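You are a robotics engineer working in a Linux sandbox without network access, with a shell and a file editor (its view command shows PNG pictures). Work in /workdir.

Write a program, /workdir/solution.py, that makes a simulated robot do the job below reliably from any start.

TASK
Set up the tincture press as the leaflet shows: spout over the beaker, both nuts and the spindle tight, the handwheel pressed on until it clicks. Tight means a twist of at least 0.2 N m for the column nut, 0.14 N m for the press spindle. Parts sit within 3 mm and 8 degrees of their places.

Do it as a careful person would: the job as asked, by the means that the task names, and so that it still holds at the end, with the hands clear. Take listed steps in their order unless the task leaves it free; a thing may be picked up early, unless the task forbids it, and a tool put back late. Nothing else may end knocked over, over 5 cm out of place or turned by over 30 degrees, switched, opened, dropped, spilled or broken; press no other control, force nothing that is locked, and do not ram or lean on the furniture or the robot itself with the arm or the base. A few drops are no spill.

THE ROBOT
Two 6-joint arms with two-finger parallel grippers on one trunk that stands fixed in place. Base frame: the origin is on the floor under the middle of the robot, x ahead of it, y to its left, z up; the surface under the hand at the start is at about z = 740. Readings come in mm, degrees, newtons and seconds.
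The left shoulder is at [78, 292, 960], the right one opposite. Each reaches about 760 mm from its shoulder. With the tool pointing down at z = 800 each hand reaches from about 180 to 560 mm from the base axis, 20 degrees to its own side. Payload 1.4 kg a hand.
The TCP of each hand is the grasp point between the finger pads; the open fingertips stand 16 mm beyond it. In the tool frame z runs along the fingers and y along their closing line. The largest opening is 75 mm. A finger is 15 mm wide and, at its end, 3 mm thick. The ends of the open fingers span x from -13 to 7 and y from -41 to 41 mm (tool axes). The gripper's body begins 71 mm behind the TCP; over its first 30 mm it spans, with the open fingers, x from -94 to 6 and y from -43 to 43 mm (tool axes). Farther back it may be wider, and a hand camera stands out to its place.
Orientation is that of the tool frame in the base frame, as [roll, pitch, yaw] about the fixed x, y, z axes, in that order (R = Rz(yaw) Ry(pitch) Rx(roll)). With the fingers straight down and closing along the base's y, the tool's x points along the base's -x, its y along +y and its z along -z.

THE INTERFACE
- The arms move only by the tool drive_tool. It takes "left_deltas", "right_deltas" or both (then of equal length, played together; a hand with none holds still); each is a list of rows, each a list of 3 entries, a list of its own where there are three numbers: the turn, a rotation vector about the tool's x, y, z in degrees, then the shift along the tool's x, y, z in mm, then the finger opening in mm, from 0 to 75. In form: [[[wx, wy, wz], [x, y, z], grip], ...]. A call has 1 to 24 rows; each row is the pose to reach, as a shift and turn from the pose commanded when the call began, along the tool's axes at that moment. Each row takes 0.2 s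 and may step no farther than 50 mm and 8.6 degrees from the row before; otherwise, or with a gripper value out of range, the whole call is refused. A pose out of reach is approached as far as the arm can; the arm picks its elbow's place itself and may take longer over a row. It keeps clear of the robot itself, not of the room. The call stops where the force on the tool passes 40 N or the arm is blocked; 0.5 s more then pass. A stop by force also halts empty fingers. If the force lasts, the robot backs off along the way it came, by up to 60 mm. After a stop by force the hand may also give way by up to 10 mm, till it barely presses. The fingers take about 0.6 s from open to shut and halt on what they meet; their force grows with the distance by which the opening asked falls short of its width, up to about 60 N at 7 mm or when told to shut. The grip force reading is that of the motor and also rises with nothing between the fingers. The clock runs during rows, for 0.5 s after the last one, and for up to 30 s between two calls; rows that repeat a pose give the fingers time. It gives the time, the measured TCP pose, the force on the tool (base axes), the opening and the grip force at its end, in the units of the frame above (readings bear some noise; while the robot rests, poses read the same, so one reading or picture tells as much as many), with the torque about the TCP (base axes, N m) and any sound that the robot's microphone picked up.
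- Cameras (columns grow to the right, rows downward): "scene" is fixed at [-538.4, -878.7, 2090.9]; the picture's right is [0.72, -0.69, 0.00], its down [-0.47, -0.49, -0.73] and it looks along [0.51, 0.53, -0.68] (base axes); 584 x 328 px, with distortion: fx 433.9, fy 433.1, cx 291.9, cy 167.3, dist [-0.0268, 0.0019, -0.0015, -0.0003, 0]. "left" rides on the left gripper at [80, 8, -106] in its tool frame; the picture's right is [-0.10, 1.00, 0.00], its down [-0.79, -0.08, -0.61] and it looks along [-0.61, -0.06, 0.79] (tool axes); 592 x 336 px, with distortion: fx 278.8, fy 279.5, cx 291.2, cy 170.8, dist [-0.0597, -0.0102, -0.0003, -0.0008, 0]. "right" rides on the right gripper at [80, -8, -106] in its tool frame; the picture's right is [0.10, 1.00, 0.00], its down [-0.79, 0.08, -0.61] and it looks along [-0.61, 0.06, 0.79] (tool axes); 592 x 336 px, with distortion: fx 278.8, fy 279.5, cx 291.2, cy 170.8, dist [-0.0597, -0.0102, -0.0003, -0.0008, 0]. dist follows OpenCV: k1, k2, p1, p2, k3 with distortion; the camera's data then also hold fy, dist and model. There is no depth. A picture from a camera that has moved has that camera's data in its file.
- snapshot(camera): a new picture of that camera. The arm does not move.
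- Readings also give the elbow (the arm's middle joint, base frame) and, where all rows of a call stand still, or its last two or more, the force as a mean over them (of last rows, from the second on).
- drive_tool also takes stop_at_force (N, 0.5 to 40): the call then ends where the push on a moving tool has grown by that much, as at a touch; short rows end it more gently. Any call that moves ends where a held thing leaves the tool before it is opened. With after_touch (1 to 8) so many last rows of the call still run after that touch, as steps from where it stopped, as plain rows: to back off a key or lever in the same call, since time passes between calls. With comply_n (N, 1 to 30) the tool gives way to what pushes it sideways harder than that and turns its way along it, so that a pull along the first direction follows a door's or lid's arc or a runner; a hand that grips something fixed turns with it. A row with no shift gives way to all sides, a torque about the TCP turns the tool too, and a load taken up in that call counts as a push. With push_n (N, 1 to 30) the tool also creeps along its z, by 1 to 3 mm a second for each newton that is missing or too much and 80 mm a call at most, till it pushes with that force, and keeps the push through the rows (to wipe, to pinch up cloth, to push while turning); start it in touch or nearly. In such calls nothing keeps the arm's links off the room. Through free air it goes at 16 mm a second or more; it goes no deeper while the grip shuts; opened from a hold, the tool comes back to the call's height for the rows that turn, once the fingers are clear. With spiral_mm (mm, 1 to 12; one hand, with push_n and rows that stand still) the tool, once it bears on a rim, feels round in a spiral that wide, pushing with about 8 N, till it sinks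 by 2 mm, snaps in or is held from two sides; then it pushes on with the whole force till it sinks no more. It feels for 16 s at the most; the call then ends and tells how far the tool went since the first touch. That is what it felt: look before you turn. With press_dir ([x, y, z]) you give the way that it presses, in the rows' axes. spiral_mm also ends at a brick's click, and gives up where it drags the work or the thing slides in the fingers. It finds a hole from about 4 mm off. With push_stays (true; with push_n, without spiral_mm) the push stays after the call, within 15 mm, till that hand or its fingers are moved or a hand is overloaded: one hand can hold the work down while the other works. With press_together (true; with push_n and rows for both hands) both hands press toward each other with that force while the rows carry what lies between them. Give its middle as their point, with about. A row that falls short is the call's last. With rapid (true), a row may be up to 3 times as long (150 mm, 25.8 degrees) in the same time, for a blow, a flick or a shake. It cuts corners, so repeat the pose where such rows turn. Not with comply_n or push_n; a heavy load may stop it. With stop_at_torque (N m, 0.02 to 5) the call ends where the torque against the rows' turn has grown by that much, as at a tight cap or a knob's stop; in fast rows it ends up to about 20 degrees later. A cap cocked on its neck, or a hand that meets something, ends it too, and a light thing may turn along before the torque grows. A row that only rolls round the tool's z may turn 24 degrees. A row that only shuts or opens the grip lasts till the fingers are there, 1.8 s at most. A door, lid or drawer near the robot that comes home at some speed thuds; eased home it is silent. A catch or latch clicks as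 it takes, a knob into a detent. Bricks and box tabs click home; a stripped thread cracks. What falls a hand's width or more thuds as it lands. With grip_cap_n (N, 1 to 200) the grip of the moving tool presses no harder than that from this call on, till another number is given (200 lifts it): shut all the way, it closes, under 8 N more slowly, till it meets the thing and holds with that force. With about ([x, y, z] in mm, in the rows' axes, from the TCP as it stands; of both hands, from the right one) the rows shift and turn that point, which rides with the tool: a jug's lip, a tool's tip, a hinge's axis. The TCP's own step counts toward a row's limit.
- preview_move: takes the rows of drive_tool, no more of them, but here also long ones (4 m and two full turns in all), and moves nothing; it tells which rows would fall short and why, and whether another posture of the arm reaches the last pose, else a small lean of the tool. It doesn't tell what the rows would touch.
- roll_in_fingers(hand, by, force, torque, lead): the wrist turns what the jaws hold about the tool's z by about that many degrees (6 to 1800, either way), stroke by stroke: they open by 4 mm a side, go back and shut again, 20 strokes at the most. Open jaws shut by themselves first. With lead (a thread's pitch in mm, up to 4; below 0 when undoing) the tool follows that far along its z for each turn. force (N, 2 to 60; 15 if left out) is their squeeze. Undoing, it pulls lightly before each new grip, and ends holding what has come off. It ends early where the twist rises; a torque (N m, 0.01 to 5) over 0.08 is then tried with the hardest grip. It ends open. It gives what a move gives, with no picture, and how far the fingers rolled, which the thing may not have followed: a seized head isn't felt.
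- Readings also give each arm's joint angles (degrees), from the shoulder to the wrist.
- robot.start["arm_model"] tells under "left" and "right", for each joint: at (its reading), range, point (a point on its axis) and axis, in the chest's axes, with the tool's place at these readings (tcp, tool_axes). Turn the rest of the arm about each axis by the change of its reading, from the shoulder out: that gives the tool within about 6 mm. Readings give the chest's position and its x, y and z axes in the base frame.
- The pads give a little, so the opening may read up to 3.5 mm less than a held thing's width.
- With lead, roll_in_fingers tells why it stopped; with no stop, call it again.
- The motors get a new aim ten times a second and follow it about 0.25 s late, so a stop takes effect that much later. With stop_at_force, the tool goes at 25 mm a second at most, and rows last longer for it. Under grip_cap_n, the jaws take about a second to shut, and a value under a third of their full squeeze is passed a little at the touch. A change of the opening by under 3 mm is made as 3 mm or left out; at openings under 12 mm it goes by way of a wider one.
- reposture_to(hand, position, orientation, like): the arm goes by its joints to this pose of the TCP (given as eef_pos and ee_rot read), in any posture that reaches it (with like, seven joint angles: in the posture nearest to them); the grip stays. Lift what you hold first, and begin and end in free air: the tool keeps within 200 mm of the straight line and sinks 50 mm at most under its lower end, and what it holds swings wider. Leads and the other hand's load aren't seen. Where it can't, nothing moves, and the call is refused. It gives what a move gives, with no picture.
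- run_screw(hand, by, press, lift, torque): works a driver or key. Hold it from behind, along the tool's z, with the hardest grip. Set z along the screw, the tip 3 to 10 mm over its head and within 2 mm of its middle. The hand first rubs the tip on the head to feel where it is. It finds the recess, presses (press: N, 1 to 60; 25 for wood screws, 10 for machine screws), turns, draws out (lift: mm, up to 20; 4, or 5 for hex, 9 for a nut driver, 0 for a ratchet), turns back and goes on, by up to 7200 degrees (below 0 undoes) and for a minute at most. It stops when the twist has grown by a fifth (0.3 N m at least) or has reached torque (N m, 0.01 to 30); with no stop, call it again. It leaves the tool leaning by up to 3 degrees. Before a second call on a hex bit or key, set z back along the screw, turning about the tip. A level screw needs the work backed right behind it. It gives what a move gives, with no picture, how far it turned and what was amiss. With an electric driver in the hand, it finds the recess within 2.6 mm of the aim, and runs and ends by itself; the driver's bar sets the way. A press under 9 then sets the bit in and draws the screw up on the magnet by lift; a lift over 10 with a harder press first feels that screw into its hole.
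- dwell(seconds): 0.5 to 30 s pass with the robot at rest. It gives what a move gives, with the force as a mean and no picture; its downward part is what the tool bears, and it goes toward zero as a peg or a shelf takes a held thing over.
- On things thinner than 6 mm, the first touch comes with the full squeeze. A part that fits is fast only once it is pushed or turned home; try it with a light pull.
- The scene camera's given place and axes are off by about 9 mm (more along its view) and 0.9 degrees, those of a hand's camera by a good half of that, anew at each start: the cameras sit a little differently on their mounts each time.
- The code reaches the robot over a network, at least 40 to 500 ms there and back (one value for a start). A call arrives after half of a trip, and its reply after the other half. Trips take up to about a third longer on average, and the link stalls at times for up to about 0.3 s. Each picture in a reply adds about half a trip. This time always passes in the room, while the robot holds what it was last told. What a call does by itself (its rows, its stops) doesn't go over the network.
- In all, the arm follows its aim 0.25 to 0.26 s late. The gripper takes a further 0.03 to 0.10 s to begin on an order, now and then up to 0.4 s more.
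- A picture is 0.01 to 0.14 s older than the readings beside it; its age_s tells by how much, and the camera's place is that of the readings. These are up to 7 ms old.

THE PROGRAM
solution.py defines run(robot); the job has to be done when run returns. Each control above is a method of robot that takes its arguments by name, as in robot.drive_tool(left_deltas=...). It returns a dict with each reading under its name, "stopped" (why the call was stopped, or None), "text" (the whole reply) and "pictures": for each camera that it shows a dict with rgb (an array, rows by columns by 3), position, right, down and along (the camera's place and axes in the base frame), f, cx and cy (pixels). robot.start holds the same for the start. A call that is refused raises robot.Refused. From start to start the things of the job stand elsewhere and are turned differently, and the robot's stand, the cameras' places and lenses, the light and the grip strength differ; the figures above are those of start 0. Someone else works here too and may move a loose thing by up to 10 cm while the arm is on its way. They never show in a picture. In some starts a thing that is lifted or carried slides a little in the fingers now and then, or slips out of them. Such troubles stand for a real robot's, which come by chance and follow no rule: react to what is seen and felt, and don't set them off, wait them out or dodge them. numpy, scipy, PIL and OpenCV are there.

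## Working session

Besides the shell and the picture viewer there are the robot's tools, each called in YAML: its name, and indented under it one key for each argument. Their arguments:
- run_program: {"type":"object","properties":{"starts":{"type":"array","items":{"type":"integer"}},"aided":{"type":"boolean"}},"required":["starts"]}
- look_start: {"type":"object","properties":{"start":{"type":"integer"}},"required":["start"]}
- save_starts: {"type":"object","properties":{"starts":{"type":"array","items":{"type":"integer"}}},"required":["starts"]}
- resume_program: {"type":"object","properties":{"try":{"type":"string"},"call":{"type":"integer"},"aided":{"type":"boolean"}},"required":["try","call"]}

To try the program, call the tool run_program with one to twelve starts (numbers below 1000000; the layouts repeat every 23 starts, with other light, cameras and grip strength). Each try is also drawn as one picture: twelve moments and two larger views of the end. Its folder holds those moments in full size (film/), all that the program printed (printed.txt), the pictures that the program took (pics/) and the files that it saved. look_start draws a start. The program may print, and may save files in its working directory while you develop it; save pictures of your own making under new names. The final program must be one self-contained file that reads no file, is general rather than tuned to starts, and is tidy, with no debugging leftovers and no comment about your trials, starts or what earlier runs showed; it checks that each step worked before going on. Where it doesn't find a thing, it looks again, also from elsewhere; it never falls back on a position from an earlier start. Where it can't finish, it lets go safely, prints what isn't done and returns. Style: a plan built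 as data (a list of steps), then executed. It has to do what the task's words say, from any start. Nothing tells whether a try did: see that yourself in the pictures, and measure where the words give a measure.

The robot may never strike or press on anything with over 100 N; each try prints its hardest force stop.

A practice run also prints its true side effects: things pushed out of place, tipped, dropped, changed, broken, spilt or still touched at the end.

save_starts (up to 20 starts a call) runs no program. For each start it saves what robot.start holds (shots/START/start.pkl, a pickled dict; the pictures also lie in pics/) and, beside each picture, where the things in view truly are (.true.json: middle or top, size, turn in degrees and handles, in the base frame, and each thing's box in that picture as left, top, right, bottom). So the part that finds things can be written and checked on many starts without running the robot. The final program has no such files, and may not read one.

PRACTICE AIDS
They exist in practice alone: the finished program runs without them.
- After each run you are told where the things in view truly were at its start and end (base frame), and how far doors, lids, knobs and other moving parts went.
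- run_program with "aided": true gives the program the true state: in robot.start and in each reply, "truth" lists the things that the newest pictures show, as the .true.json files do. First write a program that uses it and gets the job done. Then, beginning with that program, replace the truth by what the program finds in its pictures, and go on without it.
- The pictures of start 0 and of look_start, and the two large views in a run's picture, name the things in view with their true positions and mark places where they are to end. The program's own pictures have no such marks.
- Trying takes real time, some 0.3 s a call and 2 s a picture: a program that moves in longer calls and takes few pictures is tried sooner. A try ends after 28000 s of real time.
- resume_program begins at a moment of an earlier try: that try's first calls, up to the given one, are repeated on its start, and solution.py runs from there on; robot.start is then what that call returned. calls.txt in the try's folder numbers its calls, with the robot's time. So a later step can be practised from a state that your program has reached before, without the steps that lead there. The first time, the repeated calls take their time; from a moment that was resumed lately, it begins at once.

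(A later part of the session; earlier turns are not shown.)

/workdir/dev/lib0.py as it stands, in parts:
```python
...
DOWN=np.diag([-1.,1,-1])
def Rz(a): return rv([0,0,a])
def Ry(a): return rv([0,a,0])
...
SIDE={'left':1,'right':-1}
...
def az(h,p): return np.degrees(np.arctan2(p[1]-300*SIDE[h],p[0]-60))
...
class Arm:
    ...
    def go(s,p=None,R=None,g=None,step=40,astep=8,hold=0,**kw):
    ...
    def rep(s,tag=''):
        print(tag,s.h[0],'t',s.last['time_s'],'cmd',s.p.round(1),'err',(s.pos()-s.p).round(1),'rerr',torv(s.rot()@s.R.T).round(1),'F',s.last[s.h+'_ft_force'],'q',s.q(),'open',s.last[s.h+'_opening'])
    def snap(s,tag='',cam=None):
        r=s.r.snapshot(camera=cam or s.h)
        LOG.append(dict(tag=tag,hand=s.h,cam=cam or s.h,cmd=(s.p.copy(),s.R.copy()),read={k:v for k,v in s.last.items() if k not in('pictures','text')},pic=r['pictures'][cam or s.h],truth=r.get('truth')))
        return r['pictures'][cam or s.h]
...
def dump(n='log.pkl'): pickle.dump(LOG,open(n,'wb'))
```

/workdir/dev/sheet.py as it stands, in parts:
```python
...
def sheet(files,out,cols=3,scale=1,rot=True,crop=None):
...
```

View /workdir/tmp/a.png

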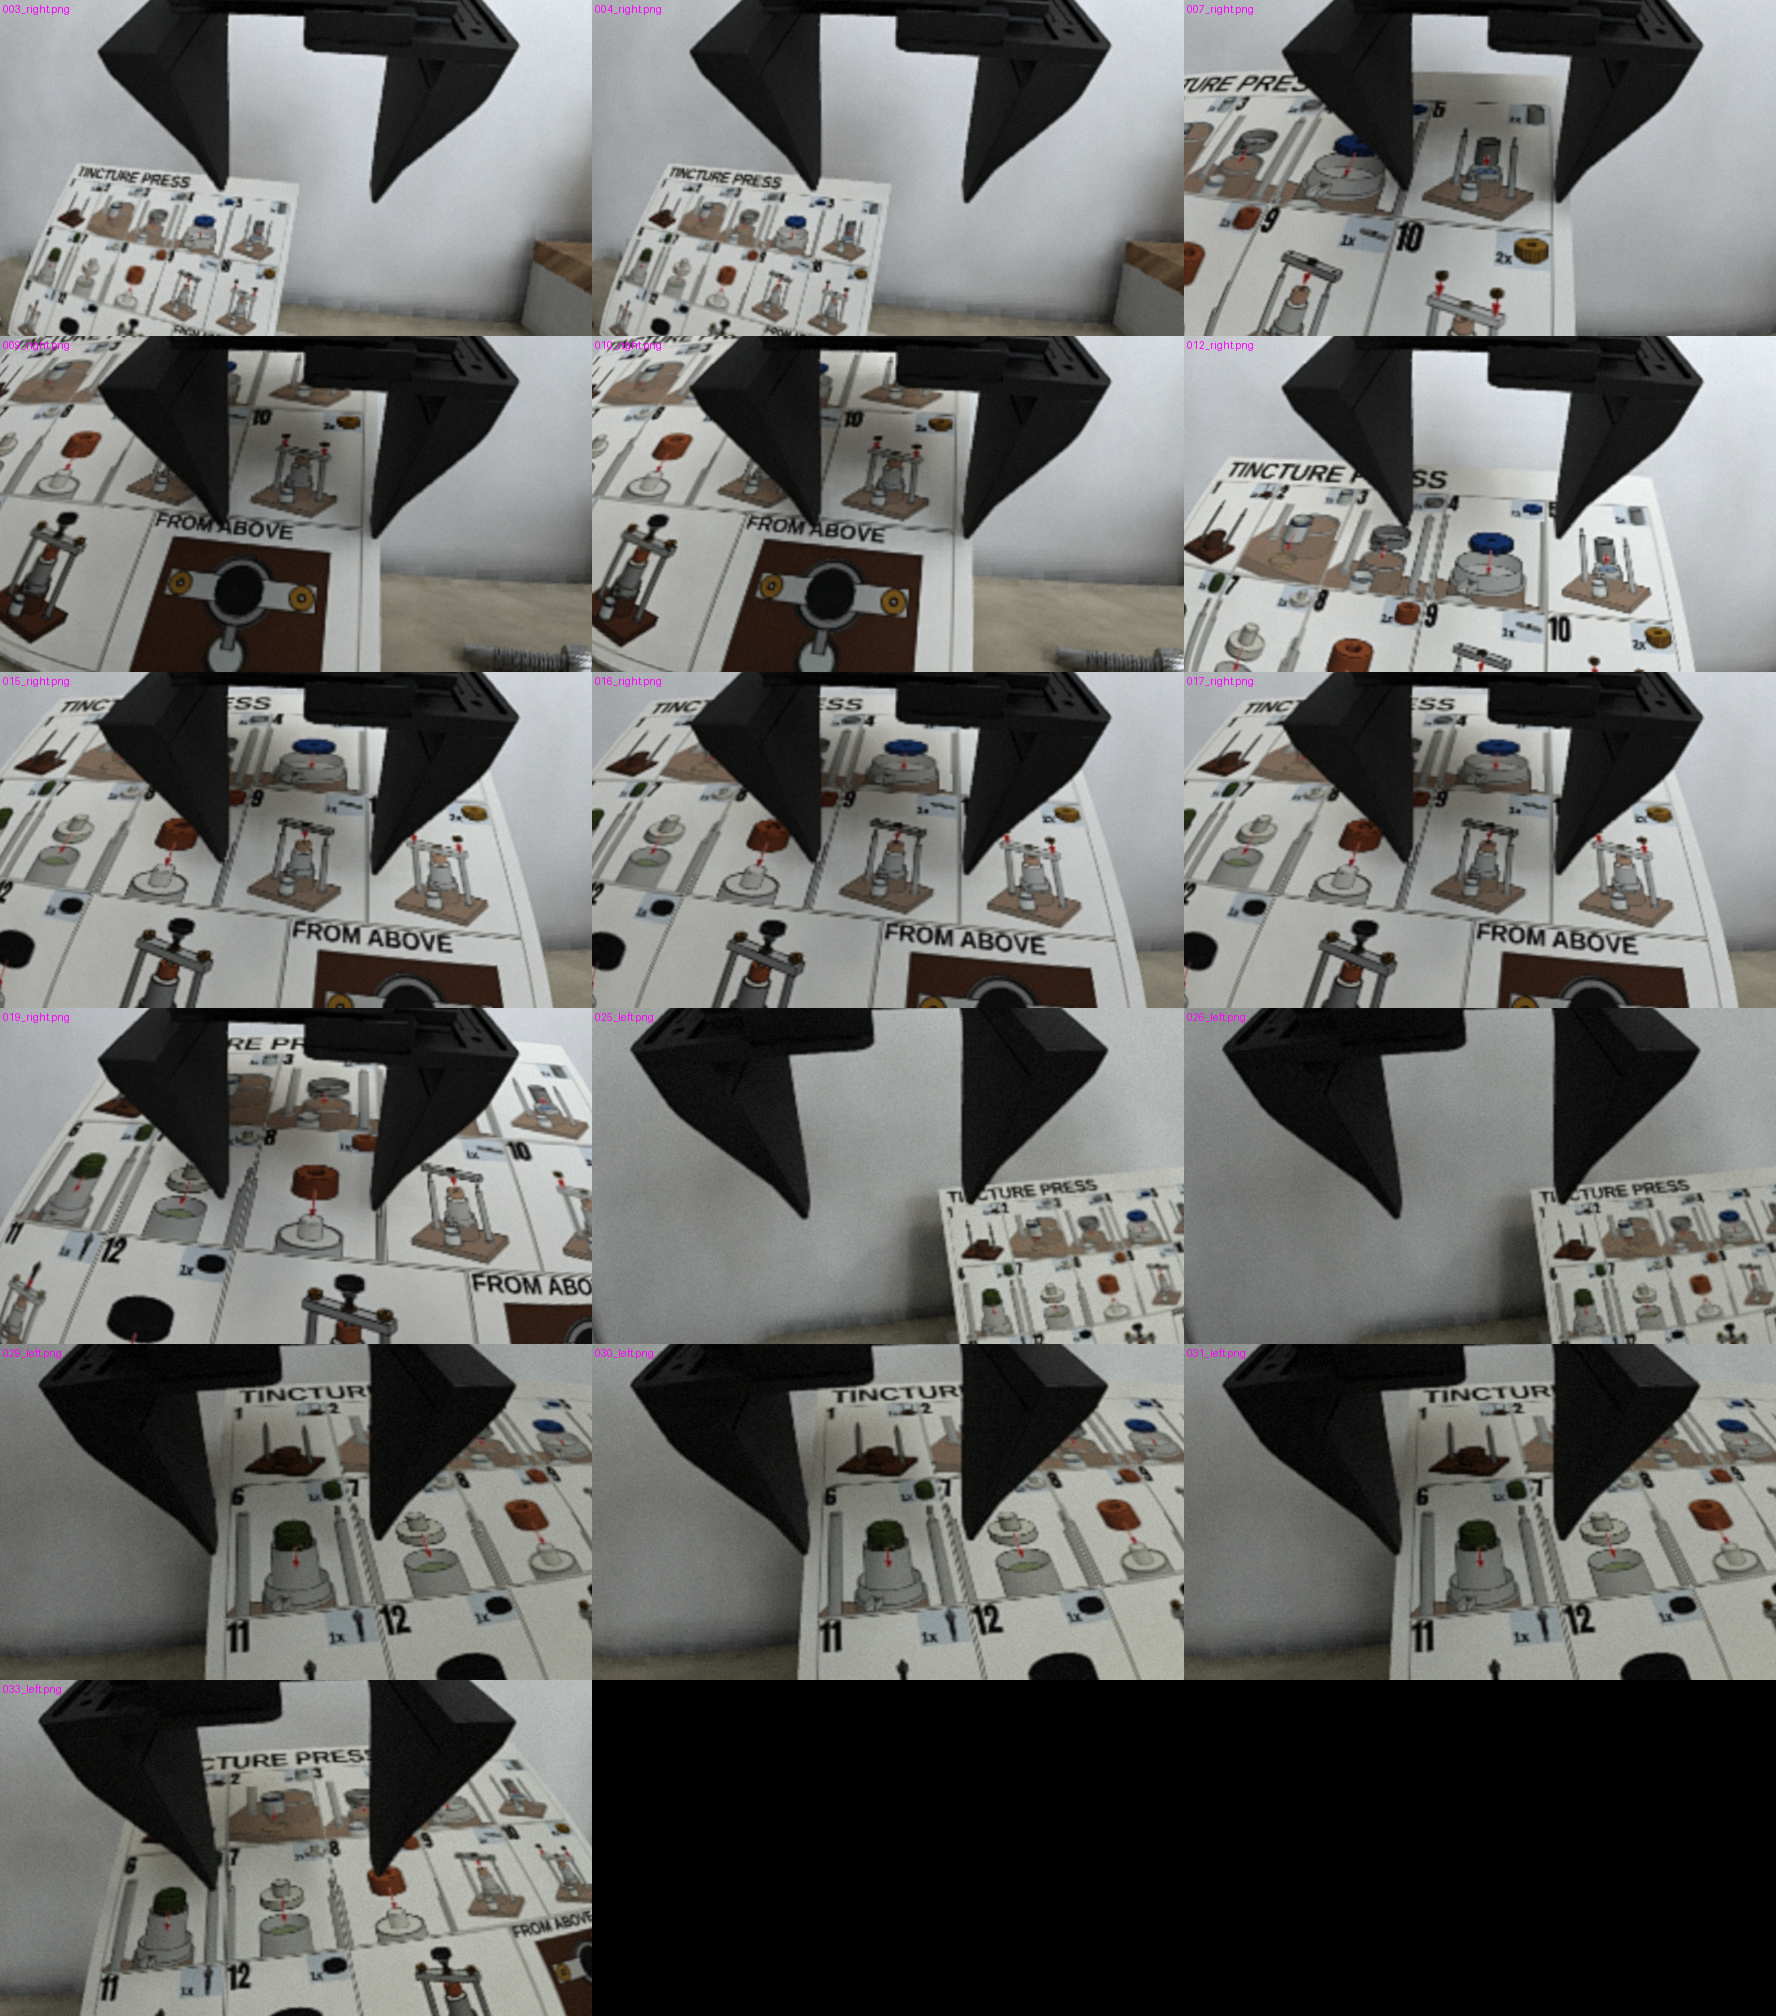

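```bash
cd /workdir; python3 -c "
from PIL import Image
def g(n,box,s): 
    im=Image.open(f'runs/005_start11/pics/{n}.png').rotate(180).crop(box); return im.resize((im.width*s,im.height*s),Image.LANCZOS)
W=Image.new('RGB',(1700,1250))
W.paste(g('009_right',(0,160,380,336),3),(0,0))
W.paste(g('012_right',(0,140,500,336),3),(0,540))
W.paste(g('015_right',(110,230,250,336),4),(1140,0))
W.save('tmp/a.png')
"
```

```text
(no output)
```

View /workdir/tmp/a.png

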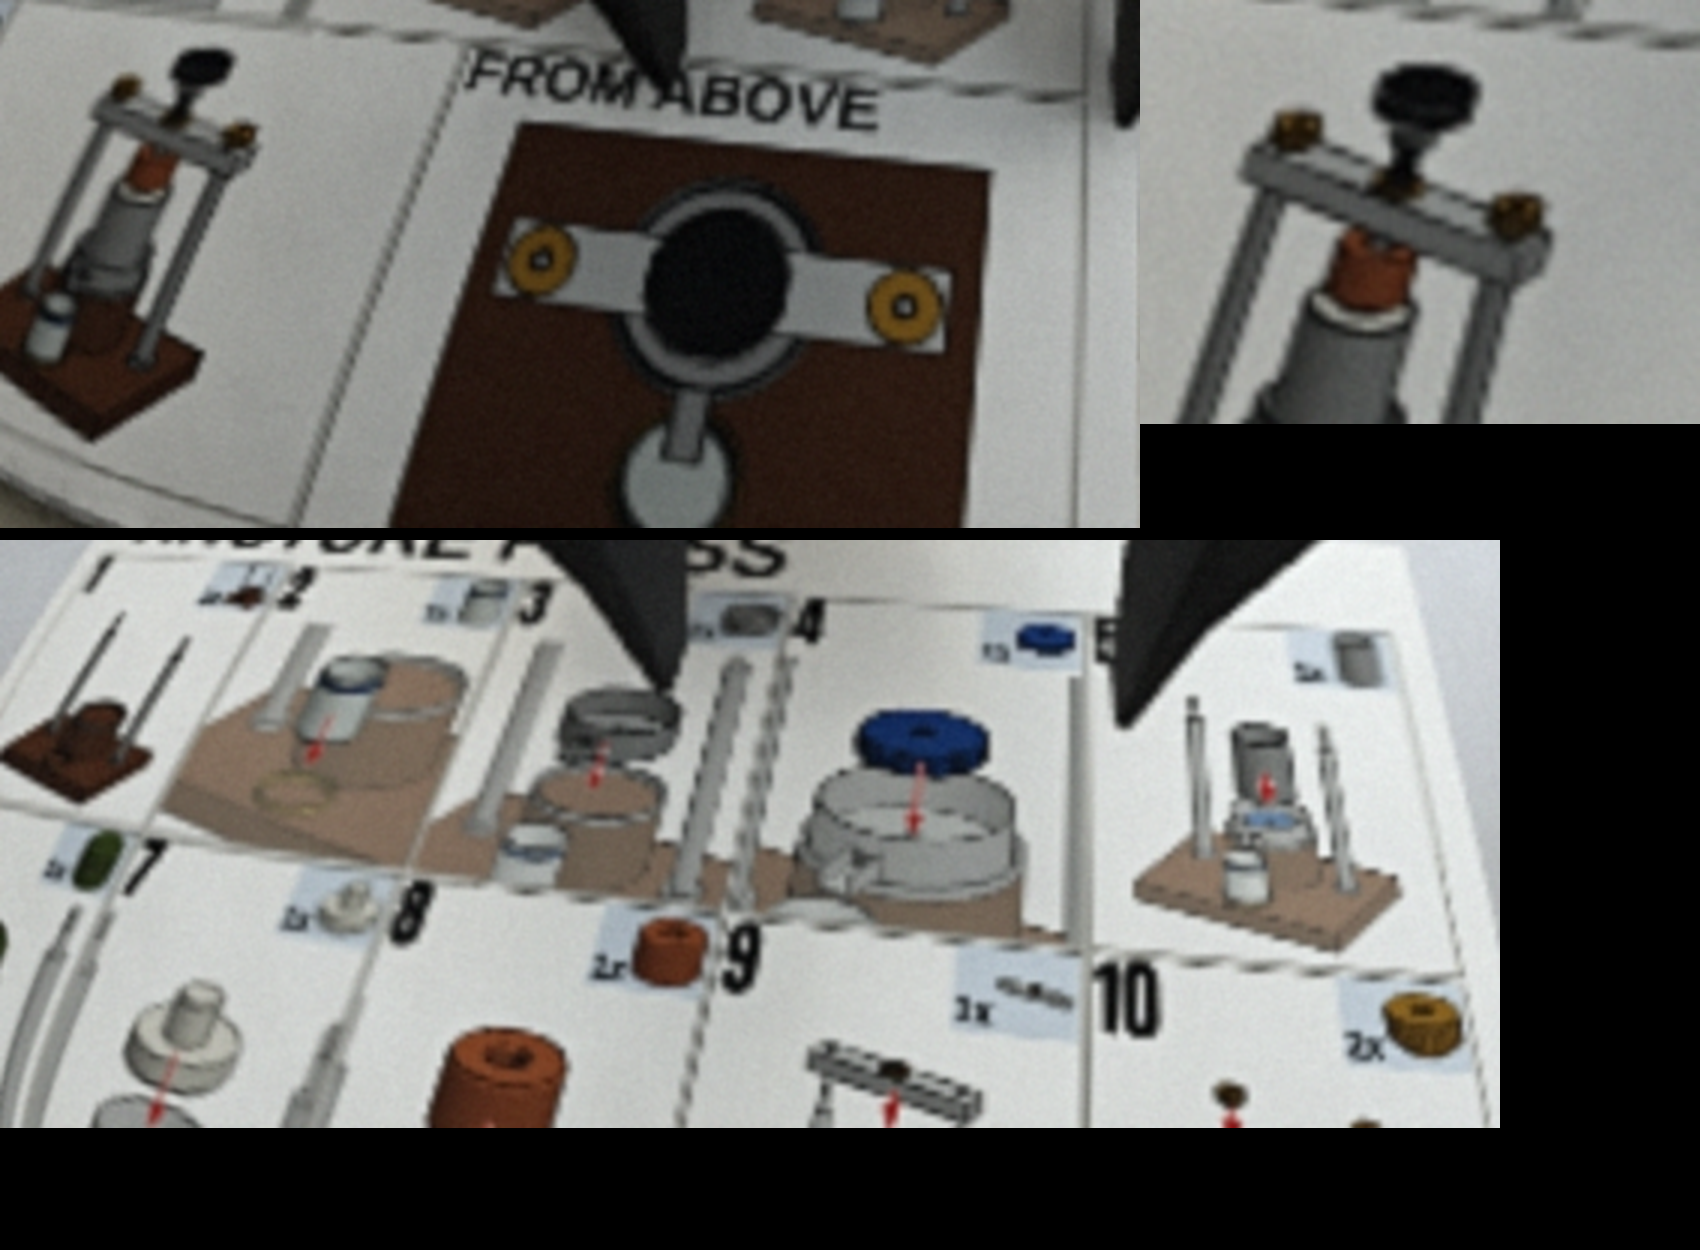

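```bash
cd /workdir; cat > dev/e1.py <<'E'
def run(robot):
    a=Arm(robot,'left')
    def dw(n=2):
        for i in range(n):
            a.last=robot.dwell(seconds=0.5);a.rep('   dwell')
    R=DOWN
    a.go([330,300,900],R);a.rep('A');dw()
    a.go([450,300,900],R);a.rep('+x');dw()
    a.go([450,300,850],R);a.rep('-z');dw(1)
    a.go([450,300,900],R);a.rep('+z');dw(1)
    a.go([450,300,850],R,step=5);a.rep('-z slow');dw(1)
    a.go([450,300,900],R,step=5);a.rep('+z slow');dw(1)
    a.go([450,350,900],R,step=5);a.rep('+y slow');dw(1)
    for d in ([1,0,0],[1,0,0],[2,0,0],[-1,0,0],[-1,0,0],[-2,0,0],[-2,0,0],[0,-1,0],[0,-1,0],[0,-2,0],[0,-2,0],[0,1,0],[0,2,0],[0,2,0],[0,0,-1],[0,0,-2],[0,0,-2],[0,0,-5],[0,0,1],[0,0,2],[0,0,2]):
        a.go(a.p+d);a.rep(str(d))
    a.go(hold=10);a.rep('hold')
    a.go([400,300,900],Rz(60)@DOWN);a.rep('yaw');dw(1)
    a.go([400,300,900],Rz(-60)@DOWN);a.rep('yaw');dw(1)
    print(a.last['text'])
E
cat dev/lib0.py dev/e1.py > solution.py
```

```text
(no output)
```

run_program:
  starts: [1]

```text
start 1: the program ran to its end; ended at 52 s after 42 calls; force stops 0; side effects: none; picture: runs/006_start1/film.png
truly, at the start (base frame, mm): press base middle [514.0, 48.0, 842.0], turned -100.0 degrees; small beaker middle [320.0, -152.0, 760.0], turned -14.0 degrees; drip pan middle [329.0, 124.0, 751.0], turned -101.0 degrees; drain plate middle [324.0, 252.0, 745.0], turned 129.0 degrees; press basket middle [426.0, 437.0, 775.0], turned -54.0 degrees; herb bundle middle [424.0, 261.0, 764.0], turned -23.0 degrees; press piston middle [369.0, 611.0, 755.0], turned -89.0 degrees; pressure block middle [305.0, -62.0, 752.0], turned 167.0 degrees; crossbar middle [599.0, -163.0, 751.0], turned -8.0 degrees; column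 nut middle [459.0, -165.0, 747.0], turned -91.0 degrees; column nut middle [642.0, 39.0, 747.0], turned -104.0 degrees; press spindle middle [428.0, -358.0, 751.0], turned -172.0 degrees; handwheel middle [307.0, -240.0, 749.0], turned 160.0 degrees; cleaning cloth middle [483.0, -642.0, 921.0], its own corners [[413.0, -564.0, 913.0], [409.0, -574.0, 919.0], [394.0, -582.0, 922.0], [418.0, -563.0, 929.0]], 27% lying open; screw rest middle [488.0, -250.0, 757.0], turned -90.0 degrees
truly, at the end (base frame, mm): press base middle [514.0, 48.0, 842.0], turned -100.0 degrees; small beaker middle [320.0, -152.0, 760.0], turned -14.0 degrees; drip pan middle [329.0, 124.0, 751.0], turned -101.0 degrees; drain plate middle [324.0, 252.0, 745.0], turned 129.0 degrees; press basket middle [426.0, 437.0, 775.0], turned -54.0 degrees; herb bundle middle [424.0, 261.0, 764.0], turned -23.0 degrees; press piston middle [369.0, 611.0, 755.0], turned -89.0 degrees; pressure block middle [305.0, -62.0, 752.0], turned 167.0 degrees; crossbar middle [599.0, -163.0, 751.0], turned -8.0 degrees; column nut middle [459.0, -165.0, 747.0], turned -91.0 degrees; column nut middle [642.0, 39.0, 747.0], turned -104.0 degrees; press spindle middle [428.0, -358.0, 751.0], turned -172.0 degrees; handwheel middle [307.0, -240.0, 749.0], turned 160.0 degrees; cleaning cloth middle [483.0, -642.0, 921.0], its own corners [[413.0, -564.0, 913.0], [409.0, -574.0, 919.0], [394.0, -582.0, 922.0], [418.0, -563.0, 929.0]], 27% lying open; screw rest middle [488.0, -250.0, 757.0], turned -90.0 degrees
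7 70.1 90.4 -6.2] open 74.9
[0, 0, -1] l t 35.8 cmd [448. 349. 899.] err [-1.9 -0.7 -6.8] rerr [ 0.3  1.2 -0. ] F [3.7, 0.4, 0.2] q [-6.2 39.4 71.7 70.  90.4 -6.2] open 74.9
[0, 0, -2] l t 36.6 cmd [448. 349. 897.] err [-1.5 -0.3 -4.9] rerr [0.3 1.1 0.1] F [4.2, -0.1, 0.0] q [-6.3 39.4 71.7 69.9 90.4 -6.3] open 74.9
[0, 0, -2] l t 37.4 cmd [448. 349. 895.] err [-1.  -0.5 -3.1] rerr [ 0.3  1.  -0. ] F [2.0, -0.7, -0.7] q [-6.3 39.4 71.7 69.8 90.4 -6.2] open 74.9
[0, 0, -5] l t 38.2 cmd [448. 349. 890.] err [ 0.5  0.  -0.9] rerr [0.4 0.5 0.1] F [5.3, 1.0, 1.9] q [-6.3 39.4 72.3 68.8 90.4 -6.3] open 74.9
[0, 0, 1] l t 39.1 cmd [448. 349. 891.] err [ 0.9  0.1 -2.9] rerr [0.4 0.5 0.1] F [4.5, -0.2, 0.5] q [-6.3 39.4 72.6 68.5 90.4 -6.3] open 74.9
[0, 0, 2] l t 39.9 cmd [448. 349. 893.] err [ 0.6 -0.2 -4.8] rerr [ 0.3  0.6 -0. ] F [1.0, 0.4, -1.0] q [-6.3 39.4 72.6 68.6 90.4 -6.3] open 74.9
[0, 0, 2] l t 40.7 cmd [448. 349. 895.] err [ 0.5 -0.3 -6.7] rerr [ 0.3  0.6 -0. ] F [1.3, 0.3, -1.0] q [-6.3 39.4 72.6 68.6 90.4 -6.3] open 74.9
hold l t 43.7 cmd [448. 349. 895.] err [ 0.6 -0.3 -6.5] rerr [ 0.3  0.6 -0. ] F [0.5, -0.1, -1.4] q [-6.3 39.4 72.5 68.6 90.4 -6.3] open 74.9
yaw l t 46.0 cmd [400. 300. 900.] err [-1.2  2.2 -3.6] rerr [ 0.1  1.2 -1. ] F [6.0, 0.9, -0.3] q [-6.2 23.5 95.4 62.3 90.3 52.8] open 74.9
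   dwell l t 47.1 cmd [400. 300. 900.] err [-0.5  1.9 -3.7] rerr [ 0.1  1.1 -0.5] F [3.9, 1.2, 0.7] q [-6.2 23.5 95.4 62.2 90.2 53.3] open 74.9
yaw l t 50.7 cmd [400. 300. 900.] err [-1.7  0.6 -4.1] rerr [0.2 1.2 2.2] F [5.3, 0.1, 0.5] q [  5.9  23.5  95.5  62.2  90.1 -51.9] open 74.9
   dwell l t 51.9 cmd [400. 300. 900.] err [-0.3  1.2 -4.2] rerr [0.2 1.2 0.6] F [5.2, 0.3, 0.6] q [  5.8  23.5  95.5  62.1  90.1 -53.5] open 74.9
time_s: 51.9
left_eef_pos: [399.7, 301.2, 895.8]
left_ee_rot: [-179.1, -0.8, 120.6]
left_ft_force: [5.2, 0.3, 0.6]
left_mean force: [5.08, -0.28, 0.39]
left_torque: [0.07, 0.03, 0.05]
left_opening: 74.9
left_grasp_force: 0.1
left_joint angles: [5.8, 23.5, 0.0, 95.5, 62.1, 90.1, -53.5]
left_elbow: [185.0, 287.0, 1202.1]
right_eef_pos: [290.4, -414.2, 971.5]
right_ee_rot: [-180.0, -1.1, 179.5]
right_ft_force: [-0.5, -0.3, -0.3]
right_mean force: [0.22, 0.28, -0.06]
right_torque: [0.0, 0.02, 0.0]
right_opening: 74.9
right_grasp_force: 0.1
right_joint angles: [-22.5, 6.4, 0.0, 99.9, 74.7, 90.4, -22.0]
right_elbow: [105.9, -319.0, 1222.0]
chest position: [-0.1, 0.0, 960.3]
chest axes: [[1.0, 0.0, 0.0], [0.0, 1.0, 0.0], [0.0, 0.0, 1.0]]
```

```bash
cd /workdir; cat $(ls -d runs/* | tail -1)/printed.txt | cut -c1-170
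```

```text
A l t 1.2 cmd [330. 300. 900.] err [-2.8 -0.7  5.7] rerr [0.6 0.3 1.1] F [0.0, -1.0, 1.4] q [  0.3  11.2 109.5  59.6  90.6   1.3] open 74.9
   dwell l t 2.3 cmd [330. 300. 900.] err [1.8 0.  4.6] rerr [ 0.5 -0.8  0.3] F [-1.5, 0.2, 2.2] q [  0.2  11.2 109.5  58.6  90.5   0.6] open 74.9
   dwell l t 3.5 cmd [330. 300. 900.] err [1.8 0.  4.5] rerr [ 0.5 -0.8  0.3] F [0.5, 0.1, 0.9] q [  0.2  11.2 109.5  58.6  90.5   0.6] open 74.9
+x l t 4.9 cmd [450. 300. 900.] err [ 7.  -0.3  2.6] rerr [ 0.5 -2.3  0.2] F [-6.2, -0.7, -0.8] q [ 0.2 37.3 72.2 68.1 90.5  0.4] open 74.9
   dwell l t 6.0 cmd [450. 300. 900.] err [ 1.1 -0.3  3.7] rerr [ 0.5 -0.9  0.2] F [-7.8, -1.2, -2.2] q [ 0.2 37.4 72.1 69.6 90.5  0.4] open 74.9
   dwell l t 7.1 cmd [450. 300. 900.] err [ 1.2 -0.3  3.7] rerr [ 0.5 -0.9  0.2] F [-7.5, 0.2, -1.6] q [ 0.2 37.4 72.  69.6 90.5  0.4] open 74.9
-z l t 8.2 cmd [450. 300. 850.] err [-0.1  0.   7.1] rerr [0.5 0.1 0.1] F [0.0, -0.6, 0.8] q [ 0.2 40.2 78.3 61.6 90.5  0.3] open 74.9
   dwell l t 9.3 cmd [450. 300. 850.] err [3.8 0.  6.3] rerr [ 0.5 -0.9  0.1] F [0.7, -1.2, 2.1] q [ 0.2 40.2 78.3 60.6 90.5  0.3] open 74.9
+z l t 10.3 cmd [450. 300. 900.] err [  3.2   0.4 -14.8] rerr [0.5 0.3 0.2] F [0.4, -0.2, -1.6] q [ 0.1 39.8 72.5 68.  90.5  0.3] open 74.9
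   dwell l t 11.4 cmd [450. 300. 900.] err [ -1.6   0.3 -13.6] rerr [0.5 1.4 0.2] F [-0.5, 0.0, -3.2] q [ 0.1 39.8 72.5 69.2 90.5  0.3] open 74.9
-z slow l t 14.3 cmd [450. 300. 850.] err [0.2 0.6 5.3] rerr [ 0.5 -0.4  0.1] F [1.8, -0.6, 1.8] q [ 0.1 39.9 79.2 60.5 90.5  0.2] open 74.9
   dwell l t 15.4 cmd [450. 300. 850.] err [1.2 0.5 4.9] rerr [ 0.4 -0.6  0.1] F [2.7, 0.0, 0.9] q [ 0.1 39.9 79.2 60.3 90.5  0.2] open 74.9
+z slow l t 18.2 cmd [450. 300. 900.] err [ -3.5   0.4 -13.3] rerr [0.5 1.6 0.2] F [0.5, 0.2, -2.8] q [ 0.1 39.4 73.1 69.  90.4  0.3] open 74.9
   dwell l t 19.3 cmd [450. 300. 900.] err [ -4.5   0.6 -12.9] rerr [0.5 1.7 0.2] F [0.3, -0.4, -2.9] q [ 0.1 39.4 73.1 69.3 90.4  0.3] open 74.9
+y slow l t 22.2 cmd [450. 350. 900.] err [-2.8 -1.2 -7.7] rerr [0.3 1.  0.3] F [-1.8, -0.7, -2.0] q [-6.3 39.5 71.5 70.  90.5 -6. ] open 74.9
   dwell l t 23.3 cmd [450. 350. 900.] err [-3.  -1.1 -7.5] rerr [0.3 1.1 0.1] F [-1.2, -0.8, -2.5] q [-6.3 39.5 71.5 70.1 90.4 -6.2] open 74.9
[1, 0, 0] l t 24.1 cmd [451. 350. 900.] err [-3.9 -1.1 -7.4] rerr [0.3 1.1 0.1] F [-2.6, -0.8, -3.2] q [-6.3 39.5 71.4 70.1 90.4 -6.2] open 74.9
[1, 0, 0] l t 25.0 cmd [452. 350. 900.] err [-1.2 -1.  -3.7] rerr [0.4 0.3 0.1] F [-2.7, -0.7, -3.0] q [-6.3 39.5 70.4 70.3 90.4 -6.1] open 74.9
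[2, 0, 0] l t 25.8 cmd [454. 350. 900.] err [-1.1 -0.8 -1.4] rerr [ 0.4 -0.1  0.1] F [-5.6, -1.3, -0.9] q [-6.3 39.6 69.8 70.5 90.4 -6.1] open 74.9
[-1, 0, 0] l t 26.6 cmd [453. 350. 900.] err [ 0.  -0.8 -1.2] rerr [ 0.4 -0.1  0.1] F [-4.6, 0.5, -1.6] q [-6.3 39.6 69.8 70.5 90.4 -6.1] open 74.9
[-1, 0, 0] l t 27.4 cmd [452. 350. 900.] err [ 1.1 -0.8 -1.2] rerr [ 0.4 -0.1  0.1] F [-1.4, 0.2, -0.2] q [-6.3 39.6 69.8 70.5 90.4 -6.2] open 74.9
[-2, 0, 0] l t 28.3 cmd [450. 350. 900.] err [ 1.6 -0.3 -2.3] rerr [0.4 0.1 0.1] F [4.5, -0.6, 0.8] q [-6.3 39.5 70.1 70.4 90.4 -6.3] open 74.9
[-2, 0, 0] l t 29.1 cmd [448. 350. 900.] err [ 0.9 -0.9 -4.7] rerr [0.4 0.7 0.1] F [6.5, 0.7, 0.4] q [-6.3 39.5 70.8 70.4 90.4 -6.3] open 74.9
[0, -1, 0] l t 29.9 cmd [448. 349. 900.] err [ 0.7 -0.2 -4.9] rerr [ 0.3  0.8 -0. ] F [6.9, 0.9, 1.2] q [-6.3 39.5 70.8 70.4 90.4 -6.2] open 74.9
[0, -1, 0] l t 30.8 cmd [448. 348. 900.] err [-1.1  0.5 -6.6] rerr [ 0.3  1.2 -0. ] F [7.1, 1.5, 0.6] q [-6.2 39.5 71.3 70.3 90.4 -6.2] open 74.9
[0, -2, 0] l t 31.6 cmd [448. 346. 900.] err [-2.2  1.1 -7.7] rerr [ 0.3  1.3 -0.1] F [7.9, 0.9, 0.2] q [-6.1 39.4 71.7 70.1 90.4 -6.2] open 74.9
[0, -2, 0] l t 32.4 cmd [448. 344. 900.] err [-2.   2.6 -7.8] rerr [ 0.3  1.3 -0.2] F [4.8, 1.6, 0.0] q [-6.  39.4 71.8 70.  90.4 -6.2] open 74.9
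[0, 1, 0] l t 33.3 cmd [448. 345. 900.] err [-2.   1.6 -7.7] rerr [ 0.3  1.3 -0.2] F [3.7, 1.7, -0.8] q [-6.  39.4 71.8 70.1 90.4 -6.2] open 74.9
[0, 2, 0] l t 34.1 cmd [448. 347. 900.] err [-2.  -0.1 -7.7] rerr [ 0.3  1.3 -0.1] F [5.4, 0.4, -0.4] q [-6.1 39.4 71.8 70.1 90.4 -6.2] open 74.9
[0, 2, 0] l t 34.9 cmd [448. 349. 900.] err [-2.  -0.8 -7.8] rerr [ 0.3  1.3 -0. ] F [3.2, 0.0, -1.7] q [-6.2 39.4 71.7 70.1 90.4 -6.2] open 74.9
[0, 0, -1] l t 35.8 cmd [448. 349. 899.] err [-1.9 -0.7 -6.8] rerr [ 0.3  1.2 -0. ] F [3.7, 0.4, 0.2] q [-6.2 39.4 71.7 70.  90.4 -6.2] open 74.9
[0, 0, -2] l t 36.6 cmd [448. 349. 897.] err [-1.5 -0.3 -4.9] rerr [0.3 1.1 0.1] F [4.2, -0.1, 0.0] q [-6.3 39.4 71.7 69.9 90.4 -6.3] open 74.9
[0, 0, -2] l t 37.4 cmd [448. 349. 895.] err [-1.  -0.5 -3.1] rerr [ 0.3  1.  -0. ] F [2.0, -0.7, -0.7] q [-6.3 39.4 71.7 69.8 90.4 -6.2] open 74.9
[0, 0, -5] l t 38.2 cmd [448. 349. 890.] err [ 0.5  0.  -0.9] rerr [0.4 0.5 0.1] F [5.3, 1.0, 1.9] q [-6.3 39.4 72.3 68.8 90.4 -6.3] open 74.9
[0, 0, 1] l t 39.1 cmd [448. 349. 891.] err [ 0.9  0.1 -2.9] rerr [0.4 0.5 0.1] F [4.5, -0.2, 0.5] q [-6.3 39.4 72.6 68.5 90.4 -6.3] open 74.9
[0, 0, 2] l t 39.9 cmd [448. 349. 893.] err [ 0.6 -0.2 -4.8] rerr [ 0.3  0.6 -0. ] F [1.0, 0.4, -1.0] q [-6.3 39.4 72.6 68.6 90.4 -6.3] open 74.9
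[0, 0, 2] l t 40.7 cmd [448. 349. 895.] err [ 0.5 -0.3 -6.7] rerr [ 0.3  0.6 -0. ] F [1.3, 0.3, -1.0] q [-6.3 39.4 72.6 68.6 90.4 -6.3] open 74.9
hold l t 43.7 cmd [448. 349. 895.] err [ 0.6 -0.3 -6.5] rerr [ 0.3  0.6 -0. ] F [0.5, -0.1, -1.4] q [-6.3 39.4 72.5 68.6 90.4 -6.3] open 74.9
yaw l t 46.0 cmd [400. 300. 900.] err [-1.2  2.2 -3.6] rerr [ 0.1  1.2 -1. ] F [6.0, 0.9, -0.3] q [-6.2 23.5 95.4 62.3 90.3 52.8] open 74.9
   dwell l t 47.1 cmd [400. 300. 900.] err [-0.5  1.9 -3.7] rerr [ 0.1  1.1 -0.5] F [3.9, 1.2, 0.7] q [-6.2 23.5 95.4 62.2 90.2 53.3] open 74.9
yaw l t 50.7 cmd [400. 300. 900.] err [-1.7  0.6 -4.1] rerr [0.2 1.2 2.2] F [5.3, 0.1, 0.5] q [  5.9  23.5  95.5  62.2  90.1 -51.9] open 74.9
   dwell l t 51.9 cmd [400. 300. 900.] err [-0.3  1.2 -4.2] rerr [0.2 1.2 0.6] F [5.2, 0.3, 0.6] q [  5.8  23.5  95.5  62.1  90.1 -53.5] open 74.9
time_s: 51.9
left_eef_pos: [399.7, 301.2, 895.8]
left_ee_rot: [-179.1, -0.8, 120.6]
left_ft_force: [5.2, 0.3, 0.6]
left_mean force: [5.08, -0.28, 0.39]
left_torque: [0.07, 0.03, 0.05]
left_opening: 74.9
left_grasp_force: 0.1
left_joint angles: [5.8, 23.5, 0.0, 95.5, 62.1, 90.1, -53.5]
left_elbow: [185.0, 287.0, 1202.1]
right_eef_pos: [290.4, -414.2, 971.5]
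right_ee_rot: [-180.0, -1.1, 179.5]
right_ft_force: [-0.5, -0.3, -0.3]
right_mean force: [0.22, 0.28, -0.06]
right_torque: [0.0, 0.02, 0.0]
right_opening: 74.9
right_grasp_force: 0.1
right_joint angles: [-22.5, 6.4, 0.0, 99.9, 74.7, 90.4, -22.0]
right_elbow: [105.9, -319.0, 1222.0]
chest position: [-0.1, 0.0, 960.3]
chest axes: [[1.0, 0.0, 0.0], [0.0, 1.0, 0.0], [0.0, 0.0, 1.0]]
```

```bash
cd /workdir; cat > dev/e1.py <<'E'
def run(robot):
    T={}
    for t in robot.start['truth']: T.setdefault(t['name'],t)
    for h in SIDE:
        a=Arm(robot,h);s=SIDE[h]
        def sync(p,R):
            a.last=robot.reposture_to(hand=h,position=list(map(float,p)),orientation=Rot.from_matrix(R).as_euler('xyz',degrees=True).tolist())
            a.p=np.array(p,float);a.R=R;a.rep('sync')
        def view(p,R,tag=''):
            if a.go(p,R,step=25,astep=6) is None: return
            a.last=robot.dwell(seconds=1.0);a.snap(tag)
        sync([320,300*s,990],Ry(-10)@DOWN)
        for x,y,z,pit,yaw,roll in ((350,300,1000,10,0,0),(350,450,1000,10,25,0),(380,150,1000,15,-25,0),(420,300,1000,15,0,40),(420,300,1000,15,0,-40),(400,300,900,0,0,0),(400,300,900,0,60,0),(400,300,900,0,-60,0),(300,300,900,-15,0,0),(380,300,900,30,0,0),(380,300,900,20,-50,0),(380,300,900,20,50,0)):
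            view([x,y*s,z],Rz(yaw*s)@Ry(-pit)@DOWN@Rz(roll),'gen')
        names={'left':['press piston','press basket','drain plate','herb bundle','drip pan'],'right':['press spindle','screw rest','column nut','handwheel','small beaker','pressure block']}[h]
        for n in names:
            c=np.array(T[n]['centre']);top=T[n]['foot_top_z'][1];ya=az(h,c)
            a.go([a.p[0],a.p[1],900]);a.go([c[0],c[1],900],Rz(ya)@DOWN)
            view([c[0]+15,c[1],top+45],Rz(ya)@DOWN,n)
        a.go([a.p[0],a.p[1],900])
        if h=='right':
            view([585,-165,830],Rz(15)@Ry(-25)@DOWN,'bar')
            view([560,-200,880],Rz(20)@Ry(-20)@DOWN,'bar')
            view([430,-100,900],Rz(45)@Ry(-25)@DOWN,'base')
            view([420,-80,980],Rz(45)@Ry(-20)@DOWN,'base')
        else:
            view([400,150,900],Rz(-35)@Ry(-25)@DOWN,'base')
            view([400,100,1000],Rz(-25)@Ry(-15)@DOWN,'base')
            view([470,60,1000],Rz(-25)@Ry(-20)@DOWN,'base')
            view([420,170,930],Rz(-35)@Ry(-50)@DOWN,'base')
        a.go([a.p[0],a.p[1],1000],Rz(-20*s)@Ry(-25)@DOWN)
        a.go([330,300*s,1000],Ry(-15)@DOWN)
    dump()
E
cat dev/lib0.py dev/e1.py > solution.py
```

```text
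(no output)
```

run_program:
  starts: [1]
  aided: true

```text
start 1: the program ran to its end; ended at 214 s after 159 calls; force stops 0; side effects: none; picture: runs/007_start1/film.png
truly, at the start (base frame, mm): press base middle [514.0, 48.0, 842.0], turned -100.0 degrees; small beaker middle [320.0, -152.0, 760.0], turned -14.0 degrees; drip pan middle [329.0, 124.0, 751.0], turned -101.0 degrees; drain plate middle [324.0, 252.0, 745.0], turned 129.0 degrees; press basket middle [426.0, 437.0, 775.0], turned -54.0 degrees; herb bundle middle [424.0, 261.0, 764.0], turned -23.0 degrees; press piston middle [369.0, 611.0, 755.0], turned -89.0 degrees; pressure block middle [305.0, -62.0, 752.0], turned 167.0 degrees; crossbar middle [599.0, -163.0, 751.0], turned -8.0 degrees; column nut middle [459.0, -165.0, 747.0], turned -91.0 degrees; column nut middle [642.0, 39.0, 747.0], turned -104.0 degrees; press spindle middle [428.0, -358.0, 751.0], turned -172.0 degrees; handwheel middle [307.0, -240.0, 749.0], turned 160.0 degrees; cleaning cloth middle [483.0, -642.0, 921.0], its own corners [[413.0, -564.0, 913.0], [409.0, -574.0, 919.0], [394.0, -582.0, 922.0], [418.0, -563.0, 929.0]], 27% lying open; screw rest middle [488.0, -250.0, 757.0], turned -90.0 degrees
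truly, at the end (base frame, mm): press base middle [514.0, 48.0, 842.0], turned -100.0 degrees; small beaker middle [320.0, -152.0, 760.0], turned -14.0 degrees; drip pan middle [329.0, 124.0, 751.0], turned -101.0 degrees; drain plate middle [324.0, 252.0, 745.0], turned 129.0 degrees; press basket middle [426.0, 437.0, 775.0], turned -54.0 degrees; herb bundle middle [424.0, 261.0, 764.0], turned -23.0 degrees; press piston middle [369.0, 611.0, 755.0], turned -89.0 degrees; pressure block middle [305.0, -62.0, 752.0], turned 167.0 degrees; crossbar middle [599.0, -163.0, 751.0], turned -8.0 degrees; column nut middle [459.0, -165.0, 747.0], turned -91.0 degrees; column nut middle [642.0, 39.0, 747.0], turned -104.0 degrees; press spindle middle [428.0, -358.0, 751.0], turned -172.0 degrees; handwheel middle [307.0, -240.0, 749.0], turned 160.0 degrees; screw rest middle [488.0, -250.0, 757.0], turned -90.0 degrees; cleaning cloth middle [483.0, -642.0, 921.0], its own corners [[413.0, -564.0, 913.0], [409.0, -574.0, 919.0], [394.0, -582.0, 922.0], [418.0, -563.0, 929.0]], 27% lying open
sync l t 0.9 cmd [320. 300. 990.] err [-1.7 -0.8  3.5] rerr [-0.   0.6  1.6] F [2.5, -0.9, 2.4] q [  0.1  -2.1 102.7  70.   90.3   1.7] open 74.9
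sync r t 103.8 cmd [ 320. -300.  990.] err [-0.6 -2.3  1.7] rerr [-0.3  0.8  1.8] F [3.2, -1.6, 1.5] q [ -0.2  -1.6 102.7  69.8  89.9  -2.1] open 74.9
```

```bash
cd /workdir; R=$(ls -d runs/* | tail -1); cat > tmp/t.py <<'E'
import sys;sys.path.insert(0,'dev')
from lib0 import *;from sheet import sheet
L=pickle.load(open(sys.argv[1]+'/log.pkl','rb'))
print([(i,l['tag']) for i,l in enumerate(L) if l['tag']!='gen'])
ims=[l['pic']['rgb'] for l in L if l['tag'] not in('gen','base','bar')]
sheet(ims,'tmp/a.png',4,2,crop=(190,130,410,336))
ims=[l['pic']['rgb'] for l in L if l['tag'] in('base','bar')]
sheet(ims,'tmp/b.png',3,1)
E
python3 tmp/t.py $R
```

```text
[(12, 'press piston'), (13, 'press basket'), (14, 'drain plate'), (15, 'herb bundle'), (16, 'drip pan'), (17, 'base'), (18, 'base'), (19, 'base'), (20, 'base'), (33, 'press spindle'), (34, 'screw rest'), (35, 'column nut'), (36, 'handwheel'), (37, 'small beaker'), (38, 'pressure block'), (39, 'bar'), (40, 'bar'), (41, 'base'), (42, 'base')]
```

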